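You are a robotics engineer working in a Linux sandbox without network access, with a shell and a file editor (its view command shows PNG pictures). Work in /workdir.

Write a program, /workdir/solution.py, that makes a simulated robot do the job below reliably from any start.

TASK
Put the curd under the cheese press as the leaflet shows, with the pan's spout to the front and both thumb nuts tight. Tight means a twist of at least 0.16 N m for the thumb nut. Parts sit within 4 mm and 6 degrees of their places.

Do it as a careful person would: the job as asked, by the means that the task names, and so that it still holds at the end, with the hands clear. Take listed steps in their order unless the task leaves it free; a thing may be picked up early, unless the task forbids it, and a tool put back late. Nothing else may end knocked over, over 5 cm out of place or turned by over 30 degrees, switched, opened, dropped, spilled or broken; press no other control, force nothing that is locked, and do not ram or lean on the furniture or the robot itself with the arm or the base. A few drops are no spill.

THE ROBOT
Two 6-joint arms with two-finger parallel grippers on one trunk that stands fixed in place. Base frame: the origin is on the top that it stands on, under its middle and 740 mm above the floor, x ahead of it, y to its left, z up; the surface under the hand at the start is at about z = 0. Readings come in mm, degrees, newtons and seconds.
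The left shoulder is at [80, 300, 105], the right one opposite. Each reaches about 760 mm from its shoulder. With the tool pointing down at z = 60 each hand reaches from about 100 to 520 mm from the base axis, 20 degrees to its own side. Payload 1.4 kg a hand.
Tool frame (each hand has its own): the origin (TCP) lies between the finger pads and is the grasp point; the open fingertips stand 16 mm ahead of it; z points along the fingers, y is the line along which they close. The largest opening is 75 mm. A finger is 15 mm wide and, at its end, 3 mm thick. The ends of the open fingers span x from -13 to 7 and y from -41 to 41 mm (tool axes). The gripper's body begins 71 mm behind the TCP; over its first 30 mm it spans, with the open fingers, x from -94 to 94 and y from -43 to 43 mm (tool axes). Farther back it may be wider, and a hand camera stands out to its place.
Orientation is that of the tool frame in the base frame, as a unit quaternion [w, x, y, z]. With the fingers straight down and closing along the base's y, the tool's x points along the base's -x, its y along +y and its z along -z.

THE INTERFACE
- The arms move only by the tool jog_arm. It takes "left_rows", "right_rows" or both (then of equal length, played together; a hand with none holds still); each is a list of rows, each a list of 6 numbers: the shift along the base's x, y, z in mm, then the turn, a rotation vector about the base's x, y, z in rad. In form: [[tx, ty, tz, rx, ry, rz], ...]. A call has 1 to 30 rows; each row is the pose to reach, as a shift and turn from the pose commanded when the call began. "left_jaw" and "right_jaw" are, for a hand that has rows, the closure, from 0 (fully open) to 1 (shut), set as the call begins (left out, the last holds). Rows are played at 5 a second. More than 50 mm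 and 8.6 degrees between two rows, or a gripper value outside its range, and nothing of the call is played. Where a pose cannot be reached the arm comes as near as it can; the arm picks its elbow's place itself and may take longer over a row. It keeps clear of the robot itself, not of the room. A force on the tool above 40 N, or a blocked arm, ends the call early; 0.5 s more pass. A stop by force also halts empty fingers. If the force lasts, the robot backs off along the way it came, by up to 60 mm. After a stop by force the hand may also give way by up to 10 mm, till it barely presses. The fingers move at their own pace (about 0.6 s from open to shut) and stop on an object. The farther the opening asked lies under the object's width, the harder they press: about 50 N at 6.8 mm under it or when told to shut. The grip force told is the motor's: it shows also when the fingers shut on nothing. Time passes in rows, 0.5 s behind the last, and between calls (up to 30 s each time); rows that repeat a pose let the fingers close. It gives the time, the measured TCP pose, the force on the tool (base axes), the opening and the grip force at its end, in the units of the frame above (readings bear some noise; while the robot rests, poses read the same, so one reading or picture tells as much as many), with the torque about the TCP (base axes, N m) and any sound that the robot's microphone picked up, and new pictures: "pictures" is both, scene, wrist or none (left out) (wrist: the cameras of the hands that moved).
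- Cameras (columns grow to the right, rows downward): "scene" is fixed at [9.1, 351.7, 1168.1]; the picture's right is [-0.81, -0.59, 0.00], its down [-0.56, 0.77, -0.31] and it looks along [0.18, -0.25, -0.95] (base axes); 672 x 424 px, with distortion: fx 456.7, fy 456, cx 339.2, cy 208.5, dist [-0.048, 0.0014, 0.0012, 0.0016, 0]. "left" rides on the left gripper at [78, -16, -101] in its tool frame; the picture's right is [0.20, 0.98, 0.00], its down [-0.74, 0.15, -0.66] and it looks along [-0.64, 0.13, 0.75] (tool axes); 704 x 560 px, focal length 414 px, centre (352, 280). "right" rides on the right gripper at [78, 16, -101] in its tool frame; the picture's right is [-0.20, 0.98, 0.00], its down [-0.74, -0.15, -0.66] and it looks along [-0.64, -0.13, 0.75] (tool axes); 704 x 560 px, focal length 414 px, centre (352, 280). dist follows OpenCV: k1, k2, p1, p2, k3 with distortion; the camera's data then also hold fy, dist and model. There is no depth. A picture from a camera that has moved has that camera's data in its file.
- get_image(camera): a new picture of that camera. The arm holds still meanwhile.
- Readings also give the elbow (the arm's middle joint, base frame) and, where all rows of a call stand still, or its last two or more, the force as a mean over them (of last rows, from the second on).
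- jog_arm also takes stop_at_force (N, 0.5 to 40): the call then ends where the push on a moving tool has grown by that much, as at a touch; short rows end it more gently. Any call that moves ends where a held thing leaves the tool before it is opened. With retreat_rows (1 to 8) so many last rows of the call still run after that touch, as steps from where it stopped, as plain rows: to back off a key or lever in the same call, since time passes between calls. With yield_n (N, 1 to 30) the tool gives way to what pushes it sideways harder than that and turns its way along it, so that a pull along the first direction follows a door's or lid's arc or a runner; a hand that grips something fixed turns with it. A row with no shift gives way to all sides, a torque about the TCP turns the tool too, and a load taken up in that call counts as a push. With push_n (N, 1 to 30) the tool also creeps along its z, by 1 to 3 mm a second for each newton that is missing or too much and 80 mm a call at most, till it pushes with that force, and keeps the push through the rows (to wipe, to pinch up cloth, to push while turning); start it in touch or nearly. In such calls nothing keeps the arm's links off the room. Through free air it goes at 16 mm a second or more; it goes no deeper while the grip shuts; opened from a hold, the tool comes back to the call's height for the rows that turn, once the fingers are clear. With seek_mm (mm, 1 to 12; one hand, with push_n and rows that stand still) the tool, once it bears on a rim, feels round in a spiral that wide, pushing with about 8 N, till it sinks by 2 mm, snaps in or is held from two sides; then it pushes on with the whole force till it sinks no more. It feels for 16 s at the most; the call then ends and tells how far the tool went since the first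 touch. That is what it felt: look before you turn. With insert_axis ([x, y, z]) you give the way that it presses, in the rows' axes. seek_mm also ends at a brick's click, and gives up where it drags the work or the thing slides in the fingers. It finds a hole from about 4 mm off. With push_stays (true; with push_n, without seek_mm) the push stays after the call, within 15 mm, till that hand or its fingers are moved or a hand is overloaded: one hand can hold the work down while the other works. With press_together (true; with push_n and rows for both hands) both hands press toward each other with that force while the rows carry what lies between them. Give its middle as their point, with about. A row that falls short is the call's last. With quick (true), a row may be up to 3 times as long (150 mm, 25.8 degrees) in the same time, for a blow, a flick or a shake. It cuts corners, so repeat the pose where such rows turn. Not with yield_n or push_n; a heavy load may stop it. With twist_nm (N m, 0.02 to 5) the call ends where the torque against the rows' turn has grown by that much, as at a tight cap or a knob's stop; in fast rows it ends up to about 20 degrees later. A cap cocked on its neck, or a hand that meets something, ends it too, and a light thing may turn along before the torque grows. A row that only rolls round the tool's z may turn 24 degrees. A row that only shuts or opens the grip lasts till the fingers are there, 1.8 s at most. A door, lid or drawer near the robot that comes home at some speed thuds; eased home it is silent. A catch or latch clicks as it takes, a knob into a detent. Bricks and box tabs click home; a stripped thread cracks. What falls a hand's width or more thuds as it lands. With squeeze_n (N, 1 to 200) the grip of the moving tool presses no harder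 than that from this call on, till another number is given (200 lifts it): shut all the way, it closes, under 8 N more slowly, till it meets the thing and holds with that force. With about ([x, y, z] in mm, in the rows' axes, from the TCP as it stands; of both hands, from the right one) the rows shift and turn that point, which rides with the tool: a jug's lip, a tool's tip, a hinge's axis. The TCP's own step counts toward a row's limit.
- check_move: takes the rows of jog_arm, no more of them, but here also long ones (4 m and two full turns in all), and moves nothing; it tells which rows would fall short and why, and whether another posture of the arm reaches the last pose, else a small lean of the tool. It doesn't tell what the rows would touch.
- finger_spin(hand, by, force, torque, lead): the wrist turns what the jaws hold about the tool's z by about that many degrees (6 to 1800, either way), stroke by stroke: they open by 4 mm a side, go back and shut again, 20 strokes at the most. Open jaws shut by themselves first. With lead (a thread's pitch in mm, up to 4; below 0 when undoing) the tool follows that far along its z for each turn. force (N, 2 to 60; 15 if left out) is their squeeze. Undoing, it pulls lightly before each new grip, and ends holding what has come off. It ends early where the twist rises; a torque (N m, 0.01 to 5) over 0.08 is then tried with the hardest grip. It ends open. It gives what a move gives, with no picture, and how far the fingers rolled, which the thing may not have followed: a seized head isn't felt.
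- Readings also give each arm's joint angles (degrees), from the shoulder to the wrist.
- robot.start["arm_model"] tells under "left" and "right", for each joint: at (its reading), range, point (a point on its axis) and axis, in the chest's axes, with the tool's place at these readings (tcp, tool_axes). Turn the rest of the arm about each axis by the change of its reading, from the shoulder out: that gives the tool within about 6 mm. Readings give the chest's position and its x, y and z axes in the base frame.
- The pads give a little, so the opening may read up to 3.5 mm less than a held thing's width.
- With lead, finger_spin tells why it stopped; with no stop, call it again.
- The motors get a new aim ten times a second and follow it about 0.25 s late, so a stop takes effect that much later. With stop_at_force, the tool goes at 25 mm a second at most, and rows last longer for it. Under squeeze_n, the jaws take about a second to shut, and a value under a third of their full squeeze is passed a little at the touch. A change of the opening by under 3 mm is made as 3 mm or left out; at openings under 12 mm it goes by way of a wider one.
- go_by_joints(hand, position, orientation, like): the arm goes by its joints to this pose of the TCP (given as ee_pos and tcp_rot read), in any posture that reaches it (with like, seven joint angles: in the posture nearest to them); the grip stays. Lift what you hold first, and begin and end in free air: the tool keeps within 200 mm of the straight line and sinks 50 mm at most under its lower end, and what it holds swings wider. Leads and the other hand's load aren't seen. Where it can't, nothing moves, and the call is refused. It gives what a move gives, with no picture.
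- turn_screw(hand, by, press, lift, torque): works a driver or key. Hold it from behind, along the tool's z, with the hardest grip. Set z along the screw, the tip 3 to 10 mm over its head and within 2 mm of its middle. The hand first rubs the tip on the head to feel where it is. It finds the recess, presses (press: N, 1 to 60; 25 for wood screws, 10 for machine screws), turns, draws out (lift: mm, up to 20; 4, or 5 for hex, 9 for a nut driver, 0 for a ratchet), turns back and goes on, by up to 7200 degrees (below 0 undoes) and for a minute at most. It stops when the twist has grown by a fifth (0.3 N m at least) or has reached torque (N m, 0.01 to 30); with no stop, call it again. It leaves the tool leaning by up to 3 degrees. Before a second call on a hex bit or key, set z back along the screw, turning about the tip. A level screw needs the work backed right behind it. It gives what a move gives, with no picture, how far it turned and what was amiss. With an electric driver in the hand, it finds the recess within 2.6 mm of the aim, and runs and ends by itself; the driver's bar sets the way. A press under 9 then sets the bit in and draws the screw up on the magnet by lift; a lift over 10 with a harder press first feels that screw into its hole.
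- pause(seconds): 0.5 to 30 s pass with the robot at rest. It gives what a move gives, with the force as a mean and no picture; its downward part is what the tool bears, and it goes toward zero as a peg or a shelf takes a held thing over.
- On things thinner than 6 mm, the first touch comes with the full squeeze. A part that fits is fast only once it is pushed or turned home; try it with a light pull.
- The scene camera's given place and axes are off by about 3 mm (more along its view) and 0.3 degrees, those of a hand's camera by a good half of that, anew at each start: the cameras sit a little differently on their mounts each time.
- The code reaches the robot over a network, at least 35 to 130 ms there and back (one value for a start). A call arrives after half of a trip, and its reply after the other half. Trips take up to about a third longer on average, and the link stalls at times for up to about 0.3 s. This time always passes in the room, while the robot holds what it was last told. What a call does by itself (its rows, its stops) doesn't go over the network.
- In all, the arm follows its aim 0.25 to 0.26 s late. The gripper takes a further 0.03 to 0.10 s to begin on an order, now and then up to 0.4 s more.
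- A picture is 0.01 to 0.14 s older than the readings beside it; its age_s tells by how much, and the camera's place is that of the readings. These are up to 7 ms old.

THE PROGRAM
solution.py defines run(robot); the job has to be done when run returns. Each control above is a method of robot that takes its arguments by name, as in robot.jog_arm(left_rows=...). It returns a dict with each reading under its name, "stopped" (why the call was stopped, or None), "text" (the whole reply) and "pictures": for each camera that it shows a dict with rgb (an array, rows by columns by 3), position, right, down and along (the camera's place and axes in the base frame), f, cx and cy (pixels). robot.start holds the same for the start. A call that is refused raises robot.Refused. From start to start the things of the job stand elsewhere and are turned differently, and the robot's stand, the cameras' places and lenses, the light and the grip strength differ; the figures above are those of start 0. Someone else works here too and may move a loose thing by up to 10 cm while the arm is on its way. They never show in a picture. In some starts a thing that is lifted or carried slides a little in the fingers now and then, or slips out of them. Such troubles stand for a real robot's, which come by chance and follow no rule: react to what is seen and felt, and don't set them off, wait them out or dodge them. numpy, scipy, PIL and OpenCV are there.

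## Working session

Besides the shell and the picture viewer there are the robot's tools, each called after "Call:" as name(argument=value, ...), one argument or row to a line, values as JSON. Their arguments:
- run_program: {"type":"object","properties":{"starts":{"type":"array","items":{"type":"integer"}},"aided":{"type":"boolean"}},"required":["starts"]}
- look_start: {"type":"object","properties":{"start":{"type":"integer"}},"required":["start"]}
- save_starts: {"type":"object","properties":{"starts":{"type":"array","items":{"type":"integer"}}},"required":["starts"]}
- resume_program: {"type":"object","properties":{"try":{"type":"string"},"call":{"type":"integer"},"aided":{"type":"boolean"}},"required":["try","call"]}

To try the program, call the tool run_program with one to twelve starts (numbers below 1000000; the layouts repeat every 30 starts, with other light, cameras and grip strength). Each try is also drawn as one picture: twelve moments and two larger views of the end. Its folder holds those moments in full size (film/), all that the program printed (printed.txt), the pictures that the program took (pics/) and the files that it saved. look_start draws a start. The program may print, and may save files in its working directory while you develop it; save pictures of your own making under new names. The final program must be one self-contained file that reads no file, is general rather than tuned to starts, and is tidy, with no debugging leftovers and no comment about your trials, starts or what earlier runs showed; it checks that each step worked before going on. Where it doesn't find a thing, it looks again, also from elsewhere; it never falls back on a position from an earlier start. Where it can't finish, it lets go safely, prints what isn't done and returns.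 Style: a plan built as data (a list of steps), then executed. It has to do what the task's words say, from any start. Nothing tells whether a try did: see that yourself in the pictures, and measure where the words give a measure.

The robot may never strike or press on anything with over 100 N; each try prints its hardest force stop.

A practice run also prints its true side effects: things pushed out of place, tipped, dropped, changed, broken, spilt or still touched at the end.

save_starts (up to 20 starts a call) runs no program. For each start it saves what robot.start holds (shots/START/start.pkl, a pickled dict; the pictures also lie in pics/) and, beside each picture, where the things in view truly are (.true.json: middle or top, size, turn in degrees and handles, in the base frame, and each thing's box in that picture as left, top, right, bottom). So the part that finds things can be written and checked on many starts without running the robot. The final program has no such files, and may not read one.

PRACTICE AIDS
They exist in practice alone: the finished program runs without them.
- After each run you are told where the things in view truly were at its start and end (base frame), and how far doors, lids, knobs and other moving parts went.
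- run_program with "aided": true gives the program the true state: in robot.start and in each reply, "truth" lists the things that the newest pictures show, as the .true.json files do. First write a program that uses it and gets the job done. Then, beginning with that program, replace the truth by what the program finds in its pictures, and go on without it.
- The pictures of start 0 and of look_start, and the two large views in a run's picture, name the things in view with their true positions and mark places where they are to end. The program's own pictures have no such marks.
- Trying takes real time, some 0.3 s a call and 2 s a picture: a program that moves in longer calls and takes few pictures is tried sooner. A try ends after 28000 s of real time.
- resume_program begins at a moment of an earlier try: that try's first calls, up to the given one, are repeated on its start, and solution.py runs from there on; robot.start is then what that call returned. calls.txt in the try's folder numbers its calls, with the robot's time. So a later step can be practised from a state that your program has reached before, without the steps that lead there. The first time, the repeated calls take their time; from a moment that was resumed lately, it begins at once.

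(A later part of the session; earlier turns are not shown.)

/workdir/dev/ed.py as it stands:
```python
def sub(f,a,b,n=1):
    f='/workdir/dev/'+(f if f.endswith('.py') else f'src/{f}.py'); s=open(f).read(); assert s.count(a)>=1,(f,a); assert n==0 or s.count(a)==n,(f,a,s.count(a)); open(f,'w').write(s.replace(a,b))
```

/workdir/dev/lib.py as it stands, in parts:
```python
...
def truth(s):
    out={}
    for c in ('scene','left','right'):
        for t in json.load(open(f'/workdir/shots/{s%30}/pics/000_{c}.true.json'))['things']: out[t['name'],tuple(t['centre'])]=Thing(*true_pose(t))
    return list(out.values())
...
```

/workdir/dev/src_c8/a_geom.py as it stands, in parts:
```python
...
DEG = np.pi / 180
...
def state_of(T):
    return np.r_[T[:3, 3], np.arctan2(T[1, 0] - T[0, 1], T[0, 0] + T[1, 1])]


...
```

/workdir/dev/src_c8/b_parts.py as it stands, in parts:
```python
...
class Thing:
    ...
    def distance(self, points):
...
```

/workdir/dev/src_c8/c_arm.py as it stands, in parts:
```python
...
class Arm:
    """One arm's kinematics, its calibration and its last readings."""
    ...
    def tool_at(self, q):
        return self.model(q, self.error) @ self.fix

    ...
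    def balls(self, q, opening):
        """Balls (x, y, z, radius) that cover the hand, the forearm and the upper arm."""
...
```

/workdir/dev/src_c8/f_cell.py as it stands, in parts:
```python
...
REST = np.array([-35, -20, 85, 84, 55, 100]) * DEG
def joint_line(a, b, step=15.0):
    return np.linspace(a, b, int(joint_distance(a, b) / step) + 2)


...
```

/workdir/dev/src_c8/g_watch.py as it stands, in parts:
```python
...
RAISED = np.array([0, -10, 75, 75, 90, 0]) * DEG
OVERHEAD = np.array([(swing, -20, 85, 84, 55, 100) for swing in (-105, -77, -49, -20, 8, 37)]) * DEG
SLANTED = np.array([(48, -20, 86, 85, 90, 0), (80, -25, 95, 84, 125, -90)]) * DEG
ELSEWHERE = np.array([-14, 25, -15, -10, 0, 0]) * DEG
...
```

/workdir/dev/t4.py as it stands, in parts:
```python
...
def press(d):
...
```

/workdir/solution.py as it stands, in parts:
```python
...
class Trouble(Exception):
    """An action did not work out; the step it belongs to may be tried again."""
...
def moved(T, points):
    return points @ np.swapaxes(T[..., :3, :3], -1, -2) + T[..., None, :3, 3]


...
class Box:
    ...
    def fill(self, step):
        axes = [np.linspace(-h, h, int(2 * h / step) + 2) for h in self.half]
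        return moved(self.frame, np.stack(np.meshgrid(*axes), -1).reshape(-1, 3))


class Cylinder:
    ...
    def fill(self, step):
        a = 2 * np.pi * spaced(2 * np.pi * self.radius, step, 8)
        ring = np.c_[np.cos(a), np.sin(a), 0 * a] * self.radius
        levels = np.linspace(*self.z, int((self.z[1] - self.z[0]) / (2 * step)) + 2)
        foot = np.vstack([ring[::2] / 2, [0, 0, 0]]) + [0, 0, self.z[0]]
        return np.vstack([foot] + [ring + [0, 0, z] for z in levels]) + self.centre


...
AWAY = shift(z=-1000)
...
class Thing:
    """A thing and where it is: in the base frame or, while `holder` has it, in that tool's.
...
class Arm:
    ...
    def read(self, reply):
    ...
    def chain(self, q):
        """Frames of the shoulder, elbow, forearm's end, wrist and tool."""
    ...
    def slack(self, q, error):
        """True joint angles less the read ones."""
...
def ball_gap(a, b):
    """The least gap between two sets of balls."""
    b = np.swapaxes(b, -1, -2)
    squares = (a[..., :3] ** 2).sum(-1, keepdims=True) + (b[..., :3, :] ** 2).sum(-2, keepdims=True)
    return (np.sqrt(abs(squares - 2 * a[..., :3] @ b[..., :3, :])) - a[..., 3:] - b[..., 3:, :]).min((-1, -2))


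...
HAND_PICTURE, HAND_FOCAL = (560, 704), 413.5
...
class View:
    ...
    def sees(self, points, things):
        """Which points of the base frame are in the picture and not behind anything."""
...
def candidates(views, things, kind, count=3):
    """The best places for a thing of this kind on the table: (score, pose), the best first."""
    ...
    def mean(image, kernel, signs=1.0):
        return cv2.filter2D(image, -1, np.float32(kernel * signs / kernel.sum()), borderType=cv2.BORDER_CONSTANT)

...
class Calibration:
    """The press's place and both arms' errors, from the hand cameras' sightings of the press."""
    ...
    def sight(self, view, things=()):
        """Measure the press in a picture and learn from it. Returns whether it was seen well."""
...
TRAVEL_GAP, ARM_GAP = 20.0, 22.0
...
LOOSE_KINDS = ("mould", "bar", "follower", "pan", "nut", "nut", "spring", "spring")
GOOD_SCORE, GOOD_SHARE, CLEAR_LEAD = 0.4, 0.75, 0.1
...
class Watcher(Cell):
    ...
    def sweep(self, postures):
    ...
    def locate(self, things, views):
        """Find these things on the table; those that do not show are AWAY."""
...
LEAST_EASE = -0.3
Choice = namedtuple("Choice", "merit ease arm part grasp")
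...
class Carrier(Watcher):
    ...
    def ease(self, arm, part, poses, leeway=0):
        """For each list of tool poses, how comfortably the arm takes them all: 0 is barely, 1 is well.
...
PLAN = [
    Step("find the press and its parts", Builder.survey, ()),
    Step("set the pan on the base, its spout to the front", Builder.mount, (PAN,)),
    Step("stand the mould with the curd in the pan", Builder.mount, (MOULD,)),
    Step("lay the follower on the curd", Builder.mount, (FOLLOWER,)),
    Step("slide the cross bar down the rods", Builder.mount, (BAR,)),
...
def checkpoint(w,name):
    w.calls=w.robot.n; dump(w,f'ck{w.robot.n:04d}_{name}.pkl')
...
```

```bash
cd /workdir/dev; cat src/i_build.py; cat x_run.py x_log.py
```

```text
# ---------------------------------------------------------------- putting the press together

# Where a part belongs on the press, how far above that its guide begins, and how far it may drop.
Place = namedtuple("Place", "kind y z entry drop", defaults=[0.0])
# Parts that go into a close guide go in edge first: how far out that edge is, where it may lie,
# by how much the part is tipped (both in degrees) and how far inside the guide the edge comes down.
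Lead = namedtuple("Lead", "radius headings tip inset")
LEADS = {
    "pan": Lead(86, (48, 132, 228, 312), 4, 4.5),
    "mould": Lead(45, range(0, 360, 60), 4, 3),
    "follower": Lead(41, range(0, 360, 60), 6, 2.5),
}
GUIDES = {"mould": "pan", "follower": "mould"}
# A hand's own camera tells poorly how far off the spring in its fingers is.
SPRING_DEPTH_DOUBT = 4.5
PLACED, SEAT_MM, SEAT_LEAN = spread(1.5, 1.2), 3.0, 2.2 * DEG
PITCH, STROKE_STEP, NUT_OPENING = 1.25, 7 * DEG, 42
STOP_TWIST, AIM_TWIST, LEAST_TWIST = 0.3, 0.36, 0.27


def height(part, place):
    """About how far the high side of a part's foot is above a place."""
    relative = inv(place) @ part.world
    return relative[2, 3] + 0.5 * lean_of(relative) * part.size


class Builder(Carrier):
    """Puts the parts in their places and tightens the nuts."""

    def seat_of(self, place):
        return self.press.pose @ shift(0, place.y, place.z)

    def watch(self, helper, arm, part, poses, tools):
        """Bring the helping hand's camera to look at a part across the other camera's line of sight."""
        course = arm.joints_for(np.array(tools))
        keep_out = np.concatenate(arm.balls(course[arm.room(course) > 0], GRIPS[part.kind].opening), 1).reshape(-1, 4)
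        sight = unit(poses[:3, 3] - (tools[0] @ arm.mount)[:3, 3])
        posture = self.viewpoint(helper, part, moved(poses, part.body), keep_out, sight)
        if posture is None:
            return [arm]
        self.travel(helper, posture, jaw=0)
        return [arm, helper]

    def present(self, arm, seat, mouth):
        """Carry the load to the mouth of its guide. Returns the arms whose cameras see it there."""
        part = arm.load
        above = mouth @ shift(z=HOVER) @ inv(part.pose)
        self.travel(arm, arm.joints_for(above))
        self.check_hold(arm)
        arm.way_out = mouth @ shift(z=HOVER) @ inv(part.pose)
        swings = turn(2, np.array([-50, -25, 0, 25, 50]) * DEG * (part.kind == "nut"))
        tools = [arm.way_out, *(seat @ swings @ inv(part.pose)), seat @ inv(part.pose) @ shift(z=-BACK_OFF)]
        return self.watch(self.other(arm), arm, part, mouth @ shift(z=4), tools)

    def align(self, eyes, place):
        """Hold the load at a place in free air and measure it against the press."""
        arm, part, doubt = eyes[0], eyes[0].load, IN_HAND
        if part.kind == "spring" and len(eyes) > 1:
            depth = np.r_[SPRING_DEPTH_DOUBT * unit((inv(part.pose) @ arm.mount)[:3, 3]), 0, 0, 0]
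            doubt = doubt + np.outer(depth, depth)
        for _ in range(3):
            self.settle(arm, place @ inv(part.pose), 1.5, 3)
            was = part.world
            views = [self.look(eye) for eye in eyes]
            shares = self.measure_at_press(views, part, doubt)
            print("   align", {t.kind[:3]: round(float(s), 2) for t, s in shares.items()}, untwist(inv(was) @ part.world) / U, [untwist(v.arm.fix)[:3] for v in views])  #dbg
            debug(self, views, "align")  #dbg
            if shares[part] < 0.75 * GRIPS[part.kind].share:
                self.check_hold(arm)
            elif norm((part.world - was)[:2, 3]) < 0.8:
                break

    def wiggle(self, arm, place, radius):
        """Circle the load about a place, ever wider, and come back."""
        t = np.arange(1, MAX_ROWS - 1)
        size = np.minimum(0.3 + t / 24, (t[-1] - t) / 3).clip(0, 1)
        rock = 0 if arm.load.kind in ROUND else 1.5 * DEG
        offsets = np.c_[radius * np.cos(t * 1.05), radius * np.sin(t * 1.05), 0 * t, rock * np.sin(t * 0.67)]
        tools = place @ upright(offsets * size[:, None]) @ inv(arm.load.pose)
        self.play(arm, self.aims(arm, arm.joints_for(tools)))

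    def tip_in(self, arm, mouth, attempt):
        """Dip the load's low edge into its guide, slide it against the guide's side and level it."""
        part, lead = arm.load, LEADS[arm.load.kind]
        axes = upright(np.r_[mouth[:3, 3], state_of(self.press.pose)[3]])
        edges = axes @ turn(2, np.array(lead.headings) * DEG) @ shift(lead.radius)
        hand = mouth @ inv(part.pose)
        edge = edges[np.argsort(norm(edges[:, :2, 3] - hand[:2, 3], axis=1))[attempt % len(edges)]]

        def at(out, up, tip, yaw=0):
            return edge @ shift(out, 0, up) @ turn(1, tip * DEG) @ turn(2, yaw * DEG) @ inv(edge) @ mouth

        rocking = [] if part.kind in ROUND else [at(7, -9, -0.5, yaw) for yaw in (2, -2, 1.5, -1)]
        self.settle(arm, at(-lead.inset, 4, lead.tip) @ inv(part.pose), 1.0, 3)
        self.steer(arm, [at(-lead.inset, -7, lead.tip)], 0.1)
        tell(arm, "dipped", mouth)  #dbg
        self.steer(arm, [at(7, -7, lead.tip)], 0.08)
        tell(arm, "slid", mouth)  #dbg
        self.steer(arm, [at(7, -9, -0.5), *rocking, at(0, -10, 0)], 0.1)
        tell(arm, "level", mouth)  #dbg

    def slip_on(self, arm, mouth, attempt):
        """Set the load on the tip of its rod and circle till it drops."""
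        self.settle(arm, mouth @ shift(z=3) @ inv(arm.load.pose), 0.7)
        tell(arm, "over", mouth)  #dbg
        self.steer(arm, [mouth @ shift(z=-8)], 0.1)
        tell(arm, "down", mouth)  #dbg
        if height(arm.load, mouth) > -3.5:
            self.wiggle(arm, mouth @ shift(z=-8), 4 + attempt)
            tell(arm, "wiggled", mouth)  #dbg

    def enter(self, eyes, mouth):
        arm, part = eyes[0], eyes[0].load
        for attempt in range(4):
            self.align(eyes, mouth @ shift(z=8))
            checkpoint(self, "aligned")  #dbg
            (self.tip_in if part.kind in LEADS else self.slip_on)(arm, mouth, attempt)
            if height(part, mouth) < -3 and norm((part.world - mouth)[:2, 3]) < 6:
                return
        raise Trouble(f"the {part.kind} did not go in")

    def sink(self, arm, seat):
        """Lead the load down its guide, working it free where it sticks, and centre it on its seat."""
        part, radius = arm.load, 4
        for _ in range(16):
            before = height(part, seat)
            if before < 3.5 or radius > 16:
                break
            self.steer(arm, [seat @ shift(z=max(before - 16, -6))], 0.15)
            tell(arm, "down", seat)  #dbg
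            if height(part, seat) > max(before - 9, 3.5):
                self.wiggle(arm, seat @ shift(z=height(part, seat) - 9), radius)
                tell(arm, "wiggled", seat)  #dbg
            radius = radius + 4 if height(part, seat) > before - 3 else 4
        if height(part, seat) > 3.5:
            raise Trouble(f"the {part.kind} is stuck above its seat")
        if part.kind in LEADS:
            off = (inv(seat) @ part.world)[:2, 3]
            self.steer(arm, [seat @ shift(*(-3 * off).clip(-6, 6), -3), seat @ shift(z=-4)], 0.1)
            tell(arm, "centred", seat)  #dbg
        elif part.kind == "spring":
            self.check_threaded(arm, seat)

    def check_threaded(self, arm, seat):
        """Push the load to all sides: the rod has to hold it."""
        reached = []
        for push in ((8, 0), (-8, 0), (0, 8), (0, -8), (0, 0)):
            self.steer(arm, [seat @ shift(*push)], 0.15)
            reached.append((inv(seat) @ arm.load.world)[:2, 3])
        print("      play", np.ptp(reached, axis=0))  #dbg
        if np.ptp(reached, axis=0).max() > 6.5:
            raise Trouble(f"the {arm.load.kind} has missed its rod")

    def sits(self, eyes, part, place, expected, doubt=PLACED):
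        """Look whether a part is in its place; if so, it is taken as mounted."""
        part.pose = expected
        views = [self.look(eye) for eye in eyes]
        shares = self.measure_at_press(views, part, doubt)
        off = inv(self.seat_of(place)) @ part.pose
        debug(self, views, "end")  #dbg
        print("   sits", {t.kind[:3]: round(float(s), 2) for t, s in shares.items()}, untwist(off) / U)  #dbg
        rise = place.entry if part.kind == "nut" else 0
        lean = SEAT_LEAN * (3 if part.kind in ("spring", "nut") else 1)
        seen = shares[part] > GRIPS[part.kind].share
        if seen and norm(off[:2, 3]) < SEAT_MM and -SEAT_MM < off[2, 3] < SEAT_MM + rise and lean_of(off) < lean:
            part.place = place
        return seen

    def inspect(self, part, place, expected):
        """After a mishap, look for a part at its place from both sides. Returns whether it shows there."""
        part.pose, eyes = expected, []
        for arm in self.arms:
            posture = self.viewpoint(arm, part, moved(expected, part.body))
            if posture is not None:
                self.travel(arm, posture, jaw=0)
                eyes.append(arm)
        seen = bool(eyes) and self.sits(eyes, part, place, expected, spread(4, 3))
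        if not seen:
            part.pose = AWAY
        self.free_hands()
        return seen

    def mount(self, place):
        """Put a part in its place; a nut is only started on its thread."""
        for part in self.things:
            if part.kind == place.kind and not part.place and part.pose is AWAY:
                self.inspect(part, place, self.seat_of(place) @ shift(z=place.entry / 2 * (part.kind == "nut")))
            if part.place == place:
                return
        seat, entry = self.seat_of(place) @ shift(z=place.drop), place.entry - place.drop
        arm = self.fetch(place.kind, seat, entry)
        part, (seat, ease) = arm.load, self.best_turn(arm, seat, entry)
        if ease < LEAST_EASE:
            raise Trouble(f"the {part.kind} has shifted too far in the fingers")
        mouth = seat @ shift(z=entry)
        for guide in self.things:
            if guide.kind == GUIDES.get(part.kind):
                mouth[:2, 3] = guide.pose[:2, 3]
        eyes = self.present(arm, seat, mouth)
        if part.kind == "nut":
            self.release(arm, self.start_thread(eyes, mouth))
        else:
            self.enter(eyes, mouth)
            self.sink(arm, seat)
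            self.release(arm)
        fallen = 0 if part.kind == "nut" else place.drop and part.pose[2, 3] - self.seat_of(place)[2, 3]
        self.sits(eyes, part, place, shift(z=-fallen) @ part.pose)
        if not part.place:
            self.free_hands()
            self.inspect(part, place, self.seat_of(place) @ turn(2, state_of(part.pose)[3]))
        if not part.place:
            raise Trouble(f"the {part.kind} does not sit in its place")
        self.free_hands()

    def swing(self, arm, nut, axis, grasp):
        """The longest run of turns about a rod's axis, counted down, at which the arm can hold its nut."""
        yaws = np.arange(np.pi, -np.pi, -3 * DEG)
        joints = arm.joints_for(axis @ turn(2, yaws) @ grasp)
        fine = arm.room(joints) > 3 * DEG
        if fine.any():
            fine[fine] = self.clearance(arm, joints[fine], NUT_OPENING, [nut], tips=30) > 12
        start = np.argmin(fine)
        yaws, fine = np.unwrap(np.roll(yaws, -start)), np.roll(fine, -start)
        run = max((piece[1:] for piece in np.split(yaws, np.flatnonzero(~fine))), key=len)
        return np.linspace(run[0], run[-1], int((run[0] - run[-1]) / STROKE_STEP) + 2) if len(run) > 9 else []

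    def start_thread(self, eyes, mouth):
        """Slip the nut onto its rod and turn it till a pull shows that the thread holds. Returns a way out."""
        arm, nut = eyes[0], eyes[0].load
        yaws = self.swing(arm, nut, mouth @ shift(z=6), inv(nut.pose))
        if not len(yaws):
            raise Trouble("there is no room to turn the nut")
        self.steer(arm, mouth @ shift(z=12) @ turn(2, np.linspace(0, wrap(yaws[0]), 8)), 0.6)
        arm.way_out = mouth @ shift(z=10) @ turn(2, yaws[0]) @ inv(nut.pose)
        for attempt in range(3):
            self.enter(eyes, mouth @ turn(2, yaws[0]))
            self.steer(arm, mouth @ shift(z=-13 - 3 * attempt) @ turn(2, yaws), 0.6)
            tell(arm, "turned", mouth)  #dbg
            pressed = nut.world[2, 3]
            self.steer(arm, [mouth @ shift(z=3) @ turn(2, yaws[-1])], 0.2)
            tell(arm, "pulled", mouth)  #dbg
            if nut.world[2, 3] < pressed + 5:
                caught = mouth @ shift(z=pressed - mouth[2, 3])
                self.steer(arm, [caught @ turn(2, yaws[-1])], 0.2)
                return caught @ turn(2, yaws.mean()) @ inv(nut.pose) @ shift(z=-BACK_OFF)
            self.steer(arm, mouth @ shift(z=8) @ turn(2, yaws[::-1]), 0.6)
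        raise Trouble("the nut's thread did not catch")

    def tighten(self, place):
        """Screw a nut down, stroke by stroke, and twist it tight."""
        nut = next(part for part in self.things if part.place == place)
        axis = self.seat_of(place)
        axis[2, 3] = nut.pose[2, 3]
        ways = [(arm, grasp, self.swing(arm, nut, axis, grasp)) for arm in self.arms for grasp in grasps(nut)[-5:]]
        arm, grasp, yaws = max(ways, key=lambda way: len(way[2]) - 12 * way[1][2, 2])
        print("   strokes", arm.hand, round(np.arccos(-grasp[2, 2]) / DEG), yaws[[0, -1]] / DEG)  #dbg
        if not len(yaws):
            raise Trouble("there is no room to turn the nut")
        middle = len(yaws) // 2
        way_in = axis @ turn(2, yaws[middle]) @ grasp @ shift(z=-BACK_OFF)
        self.travel(arm, arm.joints_for(way_in), jaw=NUT_OPENING)
        self.sits([arm], nut, place, nut.pose, spread((0.5, 0.5, 1.5), 0.5))
        axis[2, 3], arm.way_out = nut.pose[2, 3], way_in
        self.settle(arm, axis @ turn(2, yaws[middle]) @ grasp, 1.2, 2)
        arm.trim, back = np.zeros(6), middle
        for _ in range(int(2 * np.pi * (place.entry + 4) / PITCH / (yaws[0] - yaws[-1]))):
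            aims = self.aims(arm, arm.joints_for(axis @ turn(2, yaws) @ grasp))
            self.play(arm, aims[[back, *range(back, -1, -1), 0]], jaw=NUT_OPENING)
            stopped = self.play(arm, aims[[0, 0, *range(len(aims))]], jaw=0, twist_nm=STOP_TWIST)
            back = norm(step_between(arm.aim, aims)[:, 3:], axis=1).argmin()
            print("      stroke", back, arm.opening, arm.force, arm.torque, stopped)  #dbg
            if abs(arm.opening - GRIPS["nut"].width) > 4:
                raise Trouble("the fingers have lost the nut")
            axis = axis @ shift(z=PITCH * (yaws[back] - yaws[0]) / (2 * np.pi))
            if stopped:
                self.play(arm, aims[[back, *range(back, -1, -1), 0]], jaw=NUT_OPENING)
                twist_nm, back = self.twist_home(arm, axis, grasp, yaws), 6
                if twist_nm > LEAST_TWIST:
                    break
        else:
            raise Trouble("the nut does not come tight")
        self.back_out(arm)
        self.sits([arm], nut, place, axis, spread((0.5, 0.5, 1.5), 0.5))
        if nut.pose[2, 3] > self.seat_of(place)[2, 3] + SEAT_MM:
            raise Trouble("the nut is stuck above its spring")
        self.free_hands()

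    def twist_home(self, arm, axis, grasp, yaws):
        """Turn the nut in small steps till it bears the twist aimed at. Returns the most that it bore."""
        self.jaw(arm, 0)
        twists = []
        for yaw in np.linspace(yaws[0], yaws[6], 15)[1:]:
            self.play(arm, self.aims(arm, arm.joints_for(axis @ turn(2, np.full(3, yaw)) @ grasp)))
            twists.append(arm.torque[2])
            if twists[-1] > AIM_TWIST:
                break
        print("      twists", np.array(twists))  #dbg
        return max(twists)


# ---------------------------------------------------------------- the plan

BAR_FOOT = DECK + PAN_FLOOR + CURD_TOP + BOSS_TOP
BAR_TOP = BAR_FOOT + BAR_HEIGHT
NUT_FOOT = BAR_TOP + SPRING_HEIGHT
PAN = Place("pan", 0, DECK, BRACKETS)
MOULD = Place("mould", 0, DECK + PAN_FLOOR, LUGS)
FOLLOWER = Place("follower", 0, MOULD.z + CURD_TOP, MOULD_RIM - CURD_TOP)
BAR = Place("bar", 0, BAR_FOOT, ROD_TOP - BAR_FOOT)
LEFT_SPRING, RIGHT_SPRING = (Place("spring", s * ROD_Y, BAR_TOP, ROD_TOP - BAR_TOP, 10) for s in SIGNS)
LEFT_NUT, RIGHT_NUT = (Place("nut", s * ROD_Y, NUT_FOOT, ROD_TOP - NUT_FOOT, 9) for s in SIGNS)

Step = namedtuple("Step", "text action arguments")
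PLAN = [
    Step("find the press and its parts", Builder.survey, ()),
    Step("set the pan on the base, its spout to the front", Builder.mount, (PAN,)),
    Step("stand the mould with the curd in the pan", Builder.mount, (MOULD,)),
    Step("lay the follower on the curd", Builder.mount, (FOLLOWER,)),
    Step("slide the cross bar down the rods", Builder.mount, (BAR,)),
    Step("put the right spring on", Builder.mount, (RIGHT_SPRING,)),
    Step("put the left spring on", Builder.mount, (LEFT_SPRING,)),
    Step("start the right thumb nut", Builder.mount, (RIGHT_NUT,)),
    Step("start the left thumb nut", Builder.mount, (LEFT_NUT,)),
    Step("tighten the right thumb nut", Builder.tighten, (RIGHT_NUT,)),
    Step("tighten the left thumb nut", Builder.tighten, (LEFT_NUT,)),
    Step("make sure that the right thumb nut is still tight", Builder.tighten, (RIGHT_NUT,)),
]
ATTEMPTS = 8


def carry_out(builder, step):
    """Do one step; after a mishap, free the hands, look around and try again. Returns whether it was done."""
    for attempt in range(ATTEMPTS):
        try:
            if attempt:
                builder.free_hands()
                builder.rescan()
            checkpoint(builder, f"step{PLAN.index(step)}")  #dbg
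            print("STEP", step.text, attempt, builder.robot.t, builder.robot.n, round(time.process_time()))  #dbg
            step.action(builder, *step.arguments)
            return True
        except Trouble as trouble:
            print(f"Trouble while trying to {step.text}: {trouble}.")
    return False


def run(robot):
    builder = Builder(robot)
    for number, step in enumerate(PLAN):
        if not carry_out(builder, step):
            builder.stand_down()
            print("Not done: " + "; ".join(left.text for left in PLAN[number:]) + ".")
            return
    print("The curd is under the press and both thumb nuts are tight.")

def run(robot):
    w=begin(robot,Builder); first=int(RESUME.split('step')[-1][:-4]) if RESUME else 0
    try:
        for step in PLAN[first:]:
            if not carry_out(w,step):
                w.stand_down(); print('NOT DONE',step.text); return
        print('ALL DONE',w.robot.t,w.robot.n,round(time.process_time()))
    finally:
        w.robot.save(); print(' '*2600)

import pickle, time, os, sys
np.set_printoptions(precision=2,suppress=True,linewidth=200)
U=np.array([1,1,1,DEG,DEG,DEG])
class Logged:
    def __init__(s,robot):
        s._r=robot; s.start=robot.start; s.Refused=robot.Refused; s.log=[('start',{},robot.start)]; s.n=0; s.t=0
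    def __getattr__(s,name):
        def f(**k):
            o=getattr(s._r,name)(**k); s.n+=1; s.t=round(o.get('time',s.t))
            s.log.append((name,k,{a:b for a,b in o.items() if a!='pictures'})); return o
        return f
    def save(s): pickle.dump(s.log,open('log.pkl','wb'))
def draw(v,things,z=2,col=(0,0,255),occ=None):
    im=cv2.resize(v.rgb[...,::-1],None,fx=z,fy=z,interpolation=cv2.INTER_CUBIC)
    for t in things:
        for u in v.edges_of(t,things if occ is None else occ)[1]:
            cv2.circle(im,tuple(np.round(((u+.5)*z-.5)*8).astype(int)),7,col,-1,cv2.LINE_AA,3)
    return im
class _P(pickle.Pickler):
    def persistent_id(s,o):
        if isinstance(o,Logged): return ('robot',)
        if isinstance(o,type) and globals().get(o.__name__) is o and o.__module__==__name__: return ('class',o.__name__)
        if o is AWAY: return ('away',)
        for k,v in SOLIDS.items():
            if o is v: return ('solids',k)
class _U(pickle.Unpickler):
    def persistent_load(s,i): return s.robot if i[0]=='robot' else AWAY if i[0]=='away' else globals()[i[1]] if i[0]=='class' else SOLIDS[i[1]]
def dump(o,f):
    with open(f,'wb') as h: _P(h).dump(o)
def load(f,robot=None):
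    u=_U(open(f,'rb')); u.robot=robot; return u.load()
def checkpoint(w,name):
    w.calls=w.robot.n; dump(w,f'ck{w.robot.n:04d}_{name}.pkl')
def debug(c,views,name=''):
    n=c.robot.n
    cv2.imwrite(f'dbg{n:04d}{name}.jpg',np.hstack([draw(v,c.things)[:880][::-1,::-1] for v in views]))
    slim=[]
    for v in views:
        u=View.__new__(View); u.__dict__={k:x for k,x in v.__dict__.items() if k not in('colours','level','busy')}; u.responses={}; slim.append(u)
    dump((c,slim),f'views{n:04d}{name}.pkl')
def begin(robot,cls):
    robot=Logged(robot)
    if RESUME:
        w=load(RESUME,robot); robot.n=w.calls
        return w
    return cls(robot)
def tell(arm,name,place): print("     ",name,untwist(inv(place)@arm.load.world)/U,arm.force)
```

```bash
cd /workdir/dev; cat ed.py lib.py plan.sh; cat > t78.py <<'EOF'
from lib import *
arm=Arm('left')
for name,P in (('over',OVERHEAD),('slant',SLANTED),('else',OVERHEAD+ELSEWHERE),('raised',[RAISED])):
    for q in P:
        b=np.vstack(arm.balls(q,0)[:2])
        print(name,(q/DEG).round(), 'tcp',arm.tool_at(q)[:3,3].round(),'low',(b[:,2]-b[:,3]).min().round(),'xmax',(b[:,0]+b[:,3]).max().round())
EOF
python t78.py; ls ../shots | head -40 | tr '\n' ' '
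```

```text
def sub(f,a,b,n=1):
    f='/workdir/dev/'+(f if f.endswith('.py') else f'src/{f}.py'); s=open(f).read(); assert s.count(a)>=1,(f,a); assert n==0 or s.count(a)==n,(f,a,s.count(a)); open(f,'w').write(s.replace(a,b))
import glob, pickle, json, sys, time
for _f in sorted(glob.glob('/workdir/dev/src/*.py')): exec(compile(open(_f).read(),_f,'exec'))
np.set_printoptions(precision=2,suppress=True,linewidth=200)
def draw(v,things,im=None,z=2,col=(0,0,255),occ=None):
    if im is None: im=cv2.resize(v.rgb[...,::-1],None,fx=z,fy=z,interpolation=cv2.INTER_CUBIC)
    for t in things:
        for u in v.edges_of(t,things if occ is None else occ)[1]:
            cv2.circle(im,tuple(np.round(((u+.5)*z-.5)*8).astype(int)),7,col,-1,cv2.LINE_AA,3)
    return im
def true_pose(t):
    k=t['name'].split()[-1]; x,y,_=t['centre']; a=t['yaw']*DEG; z=t['foot_top_z'][0]
    if k=='pan': return k,upright([x,y,z,a+np.pi/2])@shift(13)
    if k in('bar','leaflet'): return k,upright([x,y,z,a+np.pi/2])
    return k,upright([x,y,z,0])
def truth(s):
    out={}
    for c in ('scene','left','right'):
        for t in json.load(open(f'/workdir/shots/{s%30}/pics/000_{c}.true.json'))['things']: out[t['name'],tuple(t['centre'])]=Thing(*true_pose(t))
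    return list(out.values())
def start_view(s):
    d=pickle.load(open(f'/workdir/shots/{s}/start.pkl','rb')); arms=[Arm(h) for h in SIDES]
    for a in arms: a.read(d)
    return View(d['pictures']['scene'],None,np.vstack([a.cover() for a in arms]))
class Fake:
    def __init__(s,log): s.start=log[0][2]
    def get_image(s,camera): return s.reply
def replay(path):
    """cell, views of a logged run"""
    log=pickle.load(open(path+'/log.pkl','rb')); f=Fake(log); c=Cell(f); views=[]
    for name,k,o in log[1:]:
        if name=='get_image':
            f.reply=o; views.append(c.look({a.hand:a for a in c.arms}.get(k['camera'])))
        else:
            for a in c.arms: a.read(o)
    return c,views
def grid(ims,cols,out,scale=1):
    ims=[cv2.resize(i,None,fx=scale,fy=scale,interpolation=cv2.INTER_AREA) for i in ims]
    H=max(i.shape[0] for i in ims); W=max(i.shape[1] for i in ims); M=np.zeros(((len(ims)+cols-1)//cols*H,cols*W,3),np.uint8)
    for k,i in enumerate(ims): M[k//cols*H:k//cols*H+i.shape[0],k%cols*W:k%cols*W+i.shape[1]]=i
    cv2.imwrite('/workdir/dev/'+out,M)
import os
def calibrated(s,run='010'):
    c,views=replay(f'/workdir/runs/{run}_start{s}'); f=f'/tmp/cal_{run}_{s}.pkl'
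    if not os.path.exists(f):
        press=Thing('press',candidates(views,[],'press')[0][1]); cal=Calibration(c.arms,press)
        slab=SOLIDS['press'][0].fill(20); todo=views[1:]
        while todo:
            fr=[v.sees(moved(press.pose,slab),[]).mean() for v in todo]; i=int(np.argmax(fr)); v=todo.pop(i)
            if max(fr)<0.3: break
            cal.sight(v,[press])
        pickle.dump((press.pose,[a.error for a in c.arms]),open(f,'wb'))
    P,E=pickle.load(open(f,'rb'))
    for a,e in zip(c.arms,E): a.error=e
    return c,views,Thing('press',P)
_d=draw; exec(open('/workdir/dev/x_log.py').read()); draw=_d
def ld(pat,k=-1): return load(sorted(glob.glob('/workdir/runs/'+pat))[k])

from PIL import Image
class Replay:
    """a robot that answers from a logged run"""
    class Refused(Exception): pass
    class End(Exception): pass
    def __init__(s,run,skip=0):
        s.dir=sorted(glob.glob('/workdir/runs/'+run))[-1]; s.log=pickle.load(open(s.dir+'/log.pkl','rb')); s.start=s.log[0][2]; s.i=0
        s.pics=[p for p in sorted(glob.glob(s.dir+'/pics/*.png'),key=lambda p:int(os.path.basename(p).split('_')[0])) if not os.path.basename(p).startswith('000_')]
        s.n=0; s.t=0
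    def seek(s,i):
        s.i=s.n=i; s.pics=s.pics[sum(l[0]=='get_image' for l in s.log[:i+1]):]
    def __getattr__(s,name):
        def f(**k):
            s.i+=1; s.n+=1
            if s.i>=len(s.log) or s.log[s.i][0]!=name: raise s.End((s.i,name))
            o=dict(s.log[s.i][2])
            if name=='get_image':
                p=s.pics.pop(0); o['pictures']={k['camera']:{a:np.array(b) if isinstance(b,list) else b for a,b in json.load(open(p[:-4]+'.json')).items()}|{'rgb':np.array(Image.open(p))}}
            return o
        return f
def views_before(run,call,count=13):
    """the builder at a checkpoint and the last pictures before it"""
    w=ld(f'{run}/ck{call:04d}*'); r=Replay(run); w.robot=r; V=[]
    idx=[i for i,l in enumerate(r.log[:call+1]) if l[0]=='get_image'][-count:]; pics=list(r.pics)
    for i in idx:
        r.pics=list(pics); r.seek(i-1); o=[l for l in r.log[:i] if l[0] in('jog_arm','start')][-1][2]
        for a in w.arms: a.read(o)
        V.append(w.look({a.hand:a for a in w.arms}.get(r.log[i][1]['camera'])))
    return w,V
export OMP_NUM_THREADS=1 OPENBLAS_NUM_THREADS=1
(python ${1:-dry.py} $(seq 0 14) > /tmp/a.txt 2>&1 & python ${1:-dry.py} $(seq 15 29) > /tmp/b.txt 2>&1; wait); cat /tmp/a.txt /tmp/b.txt
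over [-105.  -20.   85.   84.   55.  100.] tcp [122. 555. 354.] low 327.0 xmax 157.0
over [-77. -20.  85.  84.  55. 100.] tcp [234. 494. 355.] low 329.0 xmax 250.0
over [-49. -20.  85.  84.  55. 100.] tcp [305. 387. 356.] low 330.0 xmax 320.0
over [-20. -20.  85.  84.  55. 100.] tcp [316. 255. 356.] low 330.0 xmax 328.0
over [  8. -20.  85.  84.  55. 100.] tcp [265. 138. 355.] low 330.0 xmax 312.0
over [ 37. -20.  85.  84.  55. 100.] tcp [161.  57. 353.] low 329.0 xmax 270.0
slant [ 48. -20.  86.  85.  90.   0.] tcp [195. 146. 274.] low 257.0 xmax 255.0
slant [ 80. -25.  95.  84. 125. -90.] tcp [220. 125. 316.] low 296.0 xmax 236.0
else [-119.    5.   70.   74.   55.  100.] tcp [ -8. 684. 328.] low 301.0 xmax 35.0
else [-91.   5.  70.  74.  55. 100.] tcp [180. 669. 331.] low 304.0 xmax 206.0
else [-63.   5.  70.  74.  55. 100.] tcp [339. 568. 333.] low 307.0 xmax 355.0
else [-34.   5.  70.  74.  55. 100.] tcp [434. 397. 334.] low 309.0 xmax 448.0
else [ -6.   5.  70.  74.  55. 100.] tcp [435. 208. 334.] low 309.0 xmax 451.0
else [ 23.   5.  70.  74.  55. 100.] tcp [344.  35. 332.] low 307.0 xmax 425.0
raised [  0. -10.  75.  75.  90.   0.] tcp [348. 299. 310.] low 294.0 xmax 388.0
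0 1 10 11 12 13 14 15 16 17 18 19 2 20 21 22 23 24 25 26 27 28 29 3 4 5 6 7 8 9 
```

```bash
cd /workdir/dev; diff -r src src_c8 && echo same; cat > t79.py <<'EOF'
from lib import *
arms=[Arm('left'),Arm('right')]
worst=[]
for s in range(30):
    T=truth(s)
    lf=[t for t in T if t.kind=='leaflet']; pr=[t for t in T if t.kind=='press']
    if not lf: print(s,'no leaflet seen'); continue
    g=[]
    for arm in arms:
        for P in (OVERHEAD,OVERHEAD+ELSEWHERE):
            Q=np.vstack([joint_line(a,b) for a,b in zip(np.vstack([REST,P]),np.vstack([P,REST]))])
            b=np.concatenate(arm.balls(Q,0),1)
            g.append(min((t.distance(b[...,:3])-b[...,3]).min() for t in lf+pr))
    print(s,state_of(lf[0].pose).round(1),np.round(g))
EOF
python t79.py
```

```text
same
0 [642.    8.    0.    0.1] [154.  69. 180.  80.]
1 [ 655. -145.    0.    0.] [202.  90. 182.  82.]
2 [ 632. -179.    0.    0.] [196.  85. 160.  69.]
3 [636.  117.    0.    0.1] [132.  69. 213.  98.]
4 [596.  22.   0.  -0.] [133.  69. 120.  63.]
5 [538. -59.   0.  -0.] [91. 52. 82. 53.]
6 [649.  -7.   0.   0.] [173.  76. 173.  75.]
7 [ 600. -165.    0.    0.] [166.  70. 130.  69.]
8 [513.  -28.    0.   -0.1] [83. 52. 71. 53.]
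9 [ 636. -108.    0.    0.] [173.  76. 166.  70.]
10 [ 617. -126.    0.   -0.] [175.  77. 137.  69.]
11 [ 640. -135.    0.   -0.] [195.  84. 161.  69.]
12 [660. -39.   0.   0.] [183.  81. 186.  82.]
13 [ 607. -117.    0.    0.] [151.  69. 139.  69.]
14 [665. -40.   0.  -0.] [196.  85. 183.  81.]
15 [ 618.  -230.     0.    -0.1] [222. 106. 140.  69.]
16 [616. -43.   0.   0.] [144.  69. 146.  69.]
17 [644.  41.   0.   0.] [167.  71. 173.  75.]
18 [623.  -13.    0.   -0.2] [190.  82. 112.  59.]
19 [ 609.  -264.     0.    -0.1] [232. 115. 134.  69.]
20 [661.  29.   0.  -0.] [188.  82. 183.  81.]
21 [597.   73.    0.    0.1] [104.  55. 159.  69.]
22 [654. -84.   0.   0.] [190.  82. 177.  78.]
23 [654.  -40.    0.    0.1] [167.  71. 192.  83.]
24 [655.  41.   0.   0.] [178.  79. 183.  82.]
25 [641. -56.   0.   0.] [172.  75. 165.  69.]
26 [627.  -19.    0.   -0.1] [188.  82. 122.  64.]
27 [634. -80.   0.  -0.] [178.  79. 151.  70.]
28 [ 645.  -145.     0.    -0.1] [210.  96. 160.  70.]
29 [656. -56.   0.   0.] [182.  82. 182.  81.]
```

```bash
cd /workdir/dev; cat > e1.py <<'EOF'
from ed import sub
sub('a_geom','''The parts are found in the scene picture and measured by fitting their outlines to the hand
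cameras' pictures. The press is fixed, so it also serves to calibrate both arms.
Lengths are in mm and angles in radians; poses are 4 x 4 matrices.
''','''The hand cameras and the scene camera look the table over; each part is then measured by fitting
its outline to the pictures. The press is fixed, so it also serves to calibrate both arms.
The steps are listed in PLAN at the end. Lengths are in mm and angles in radians; poses are
4 x 4 matrices.
''')
sub('g_watch','''        views = self.sweep(np.vstack([OVERHEAD, SLANTED]))
        score, pose = candidates(views, [], "press")[0]
        if score < 0.3:
            raise Trouble("the press was not found")
        self.press = Thing("press", pose)
        self.calibration = Calibration(self.arms, self.press)
        slab = moved(pose, self.press.solids[0].fill(20))
        shown = {view: view.sees(slab, []).mean() for view in views if view.arm}
        for view in sorted(shown, key=shown.get, reverse=True):
            if shown[view] > 0.4:
                self.calibration.sight(view)
        if min(map(len, self.calibration.sightings.values())) < 2:
            raise Trouble("the press was not seen well enough")
        self.things = [self.press] + [Thing(kind, AWAY) for kind in ("leaflet",) + LOOSE_KINDS]
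        self.locate(self.things[1:], views)
''','''        views = []
        for postures in (np.vstack([OVERHEAD, SLANTED]), OVERHEAD + ELSEWHERE):
            views += self.sweep(postures)
            if any(score > PRESS_SCORE and self.calibrate(views, pose) for score, pose in candidates(views, [], "press")):
                self.things = [self.press] + [Thing(kind, AWAY) for kind in ("leaflet",) + LOOSE_KINDS]
                self.locate(self.things[1:], views)
                return
        raise Trouble("the press was not found")

    def calibrate(self, views, pose):
        """Measure the press, taken to stand near a pose. Returns whether both hands saw it well."""
        self.press = Thing("press", pose)
        self.calibration = Calibration(self.arms, self.press)
        slab = moved(pose, self.press.solids[0].fill(20))
        shown = {view: view.sees(slab, []).mean() for view in views if view.arm}
        for view in sorted(shown, key=shown.get, reverse=True):
            if shown[view] > 0.4:
                self.calibration.sight(view)
        return min(map(len, self.calibration.sightings.values())) >= 2
''')
sub('g_watch','GOOD_SCORE, GOOD_SHARE, CLEAR_LEAD = 0.4, 0.75, 0.1','PRESS_SCORE, GOOD_SCORE, GOOD_SHARE, CLEAR_LEAD = 0.3, 0.4, 0.75, 0.1')
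sub('a_geom','''    """An action did not work out; the step it belongs to may be tried again."""
''','''    """An action did not work out; the step it belongs to may be tried again."""


# A fit or a search that has nothing to go on ends in a ValueError.
MISHAPS = (Trouble, ValueError)
''')
sub('h_work','''            except Trouble as trouble:
                print(f"Trouble while freeing''','''            except MISHAPS as trouble:
                print(f"Trouble while freeing''')
sub('i_build','''        except Trouble as trouble:
            print(f"Trouble while trying''','''        except MISHAPS as trouble:
            print(f"Trouble while trying''')
EOF
PYTHONPATH=. python e1.py
cat > build.py <<'EOF'
"""build.py [extra files...] [checkpoint.pkl]: concatenate src + extras into solution.py; with no extras the #dbg lines are stripped"""
import glob,sys,os
ck=[a for a in sys.argv[1:] if a.endswith('.pkl')]; ex=[a for a in sys.argv[1:] if a.endswith('.py')]
parts=[open(f).read() for f in sorted(glob.glob('/workdir/dev/src/*.py'))+ex]
if ex: parts.append(f'\nRESUME={os.path.abspath(ck[0]) if ck else None!r}\n')
text=''.join(parts)
if not ex: text=''.join(l for l in text.splitlines(True) if not l.rstrip().endswith('#dbg'))
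open('/workdir/solution.py','w').write(text.rstrip()+'\n')
EOF
python build.py; cd ..; wc -l solution.py; awk 'length>120{print FILENAME": "FNR": "length}' solution.py; grep -n "print(\|dbg\|debug\|checkpoint\|tell(" solution.py; python -m pyflakes solution.py 2>&1 | head; python -m pycodestyle --max-line-length=120 solution.py 2>&1 | head
cat > dev/unused.py <<'EOF'
import ast,collections,re,builtins
src=open('/workdir/solution.py').read(); t=ast.parse(src)
loads=collections.Counter(); stores=set()
for n in ast.walk(t):
    if isinstance(n,ast.Name):
        if isinstance(n.ctx,ast.Load): loads[n.id]+=1
        else: stores.add(n.id)
    elif isinstance(n,ast.Attribute):
        if isinstance(n.ctx,ast.Load): loads[n.attr]+=1
        else: stores.add(n.attr)
    elif isinstance(n,(ast.FunctionDef,ast.ClassDef)): stores.add(n.name)
    elif isinstance(n,ast.arg): stores.add(n.arg)
    elif isinstance(n,ast.alias): stores.add((n.asname or n.name))
    elif isinstance(n,ast.ExceptHandler) and n.name: stores.add(n.name)
print('never read:',sorted(s for s in stores if not loads[s]))
print('undefined:',sorted({n.id for n in ast.walk(t) if isinstance(n,ast.Name) and n.id not in stores and not hasattr(builtins,n.id)}))
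for f in ast.walk(t):
    if isinstance(f,ast.FunctionDef):
        L={n.id for n in ast.walk(f) if isinstance(n,ast.Name) and isinstance(n.ctx,ast.Load)}
        S={n.id for n in ast.walk(f) if isinstance(n,ast.Name) and not isinstance(n.ctx,ast.Load)}|{a.arg for a in f.args.args}
        if S-L-{'_'}: print(f.name,'unused',S-L-{'_'})
EOF
python dev/unused.py
```

```text
1952 solution.py
solution.py: 1217: 122
solution.py: 1315: 122
solution.py: 1430: 122
1618:                print(f"Trouble while freeing the hands: {trouble}.")
1941:            print(f"Trouble while trying to {step.text}: {trouble}.")
1950:            print("Not done: " + "; ".join(left.text for left in PLAN[number:]) + ".")
1952:    print("The curd is under the press and both thumb nuts are tight.")
python3.13: No module named pyflakes
python3.13: No module named pycodestyle
never read: ['HAND_FOCAL', '_', 'force']
undefined: []
candidates unused {'cover'}
balls unused {'end'}
aims unused {'self'}
```

```bash
cd /workdir/dev; grep -ln HAND_FOCAL *.py; cat > e2.py <<'EOF'
from ed import sub
sub('d_vision','HAND_PICTURE, HAND_FOCAL = (560, 704), 413.5','HAND_PICTURE = (560, 704)')
sub('c_arm','self.aim = self.reading = self.q = self.opening = self.force = self.torque = None','self.aim = self.reading = self.q = self.opening = self.torque = None')
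sub('c_arm','self.force = np.array(reply[self.hand + "_ft_force"])','self.force = np.array(reply[self.hand + "_ft_force"])  #dbg')
sub('c_arm','shoulder, elbow, end, wrist, tool = self.chain(q + self.slack(q, self.error))','shoulder, elbow, _, wrist, tool = self.chain(q + self.slack(q, self.error))')
sub('e_find','cover, hue, edge, edge_cos, edge_sin = top_view','hue, edge, edge_cos, edge_sin = top_view')
sub('e_find','''"""Maps of the level plane at the mark's height: cover, colour match and edges, over all views."""''','''"""Maps of the level plane at the mark's height, over all views: colour match, edges and their direction."""''')
sub('e_find','''    total /= total[..., :1] + 0.003
    return cv2.split(cv2.GaussianBlur(total, (0, 0), 0.8))''','''    return cv2.split(cv2.GaussianBlur(total[..., 1:] / (total[..., :1] + 0.003), (0, 0), 0.8))''')
sub('f_cell','''    def aims(self, arm, joints):
''','''    @staticmethod
    def aims(arm, joints):
''')
sub('g_watch','''            if any(score > PRESS_SCORE and self.calibrate(views, pose) for score, pose in candidates(views, [], "press")):
''','''            places = [pose for score, pose in candidates(views, [], "press") if score > PRESS_SCORE]
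            if any(self.calibrate(views, pose) for pose in places):
''')
sub('g_watch','''                    clear &= ball_gap(np.concatenate(arm.balls(joints[batch], 0), 1), keep_out) > 2 * TRAVEL_GAP + ARM_GAP
''','''                    balls = np.concatenate(arm.balls(joints[batch], 0), 1)
                    clear &= ball_gap(balls, keep_out) > 2 * TRAVEL_GAP + ARM_GAP
''')
sub('h_work','''                choices += [Choice(merit[k], ease[k], arm, part, options[k]) for k in zip(*np.nonzero(ease > LEAST_EASE))]
''','''                possible = zip(*np.nonzero(ease > LEAST_EASE))
                choices += [Choice(merit[k], ease[k], arm, part, options[k]) for k in possible]
''')
EOF
PYTHONPATH=. python e2.py; python build.py; python unused.py; awk 'length>120{print FILENAME": "FNR": "length}' ../solution.py; grep -n "^\s*#" ../solution.py | grep -v -- '-----' | cut -c1-160; cd ..; python -c "import solution; print(len(solution.PLAN))"; rm -rf __pycache__; ls runs | sed 's/.*start//' | sort -n | uniq | tr '\n' ' '; df -h /workdir | tail -1
```

```text
never read: ['_']
undefined: []
28:# A fit or a search that has nothing to go on ends in a ValueError.
244:# Each has its origin under its middle. Assembled, all share the press's axes: the rods stand
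245:# on the y axis and the front is toward -x.
391:# A finger as rows of balls: height along the tool's z, thickness, places along its x.
401:# The mast with its foot and head, and the arms' columns.
405:# The arms' base plates as they show, and the space over the left one that the robot keeps its hands out of.
408:# What an arm's readings leave out: joint offsets (6), sag per N m (4), the camera's seat on its
409:# mount (6) and the shift and tilt of the arm's foot (5).
567:# The fingers in the left camera's picture, turned half round: x, y when open, x, y when shut.
806:# How things look from above: the height and half size of their main outline, their colour
807:# against the table's (brightness, red over blue, green) and the turns to try, in degrees.
1330:# `share` is how much of the outline a picture has to confirm; above `top` the pads lose their hold.
1331:# Places are (x, y, z, yaw in degrees) in the part's frame; the fingers close across the yaw.
1346:# Grasps (height, tilt in degrees) for a small part that has fallen over. A spring can go on its rod in
1347:# them. A nut is turned back in stages: from upside down onto its rim, and from there onto its hub.
1352:# How far tipped, in degrees, they may be let go; they then drop to the next lower quarter turn.
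1625:# Where a part belongs on the press, how far above that its guide begins, and how far it may drop.
1627:# Parts that go into a close guide go in edge first: how far out that edge is, where it may lie,
1628:# by how much the part is tipped (both in degrees) and how far inside the guide the edge comes down.
1636:# A hand's own camera tells poorly how far off the spring in its fingers is.
12
0 1 2 3 4 5 6 7 8 9 13 39 40 43 44 45 46 47 48 49 50 51 52 53 54 55 56 57 58 59 60 61 62 /dev/vda        252G   17G   66G  20% /
```

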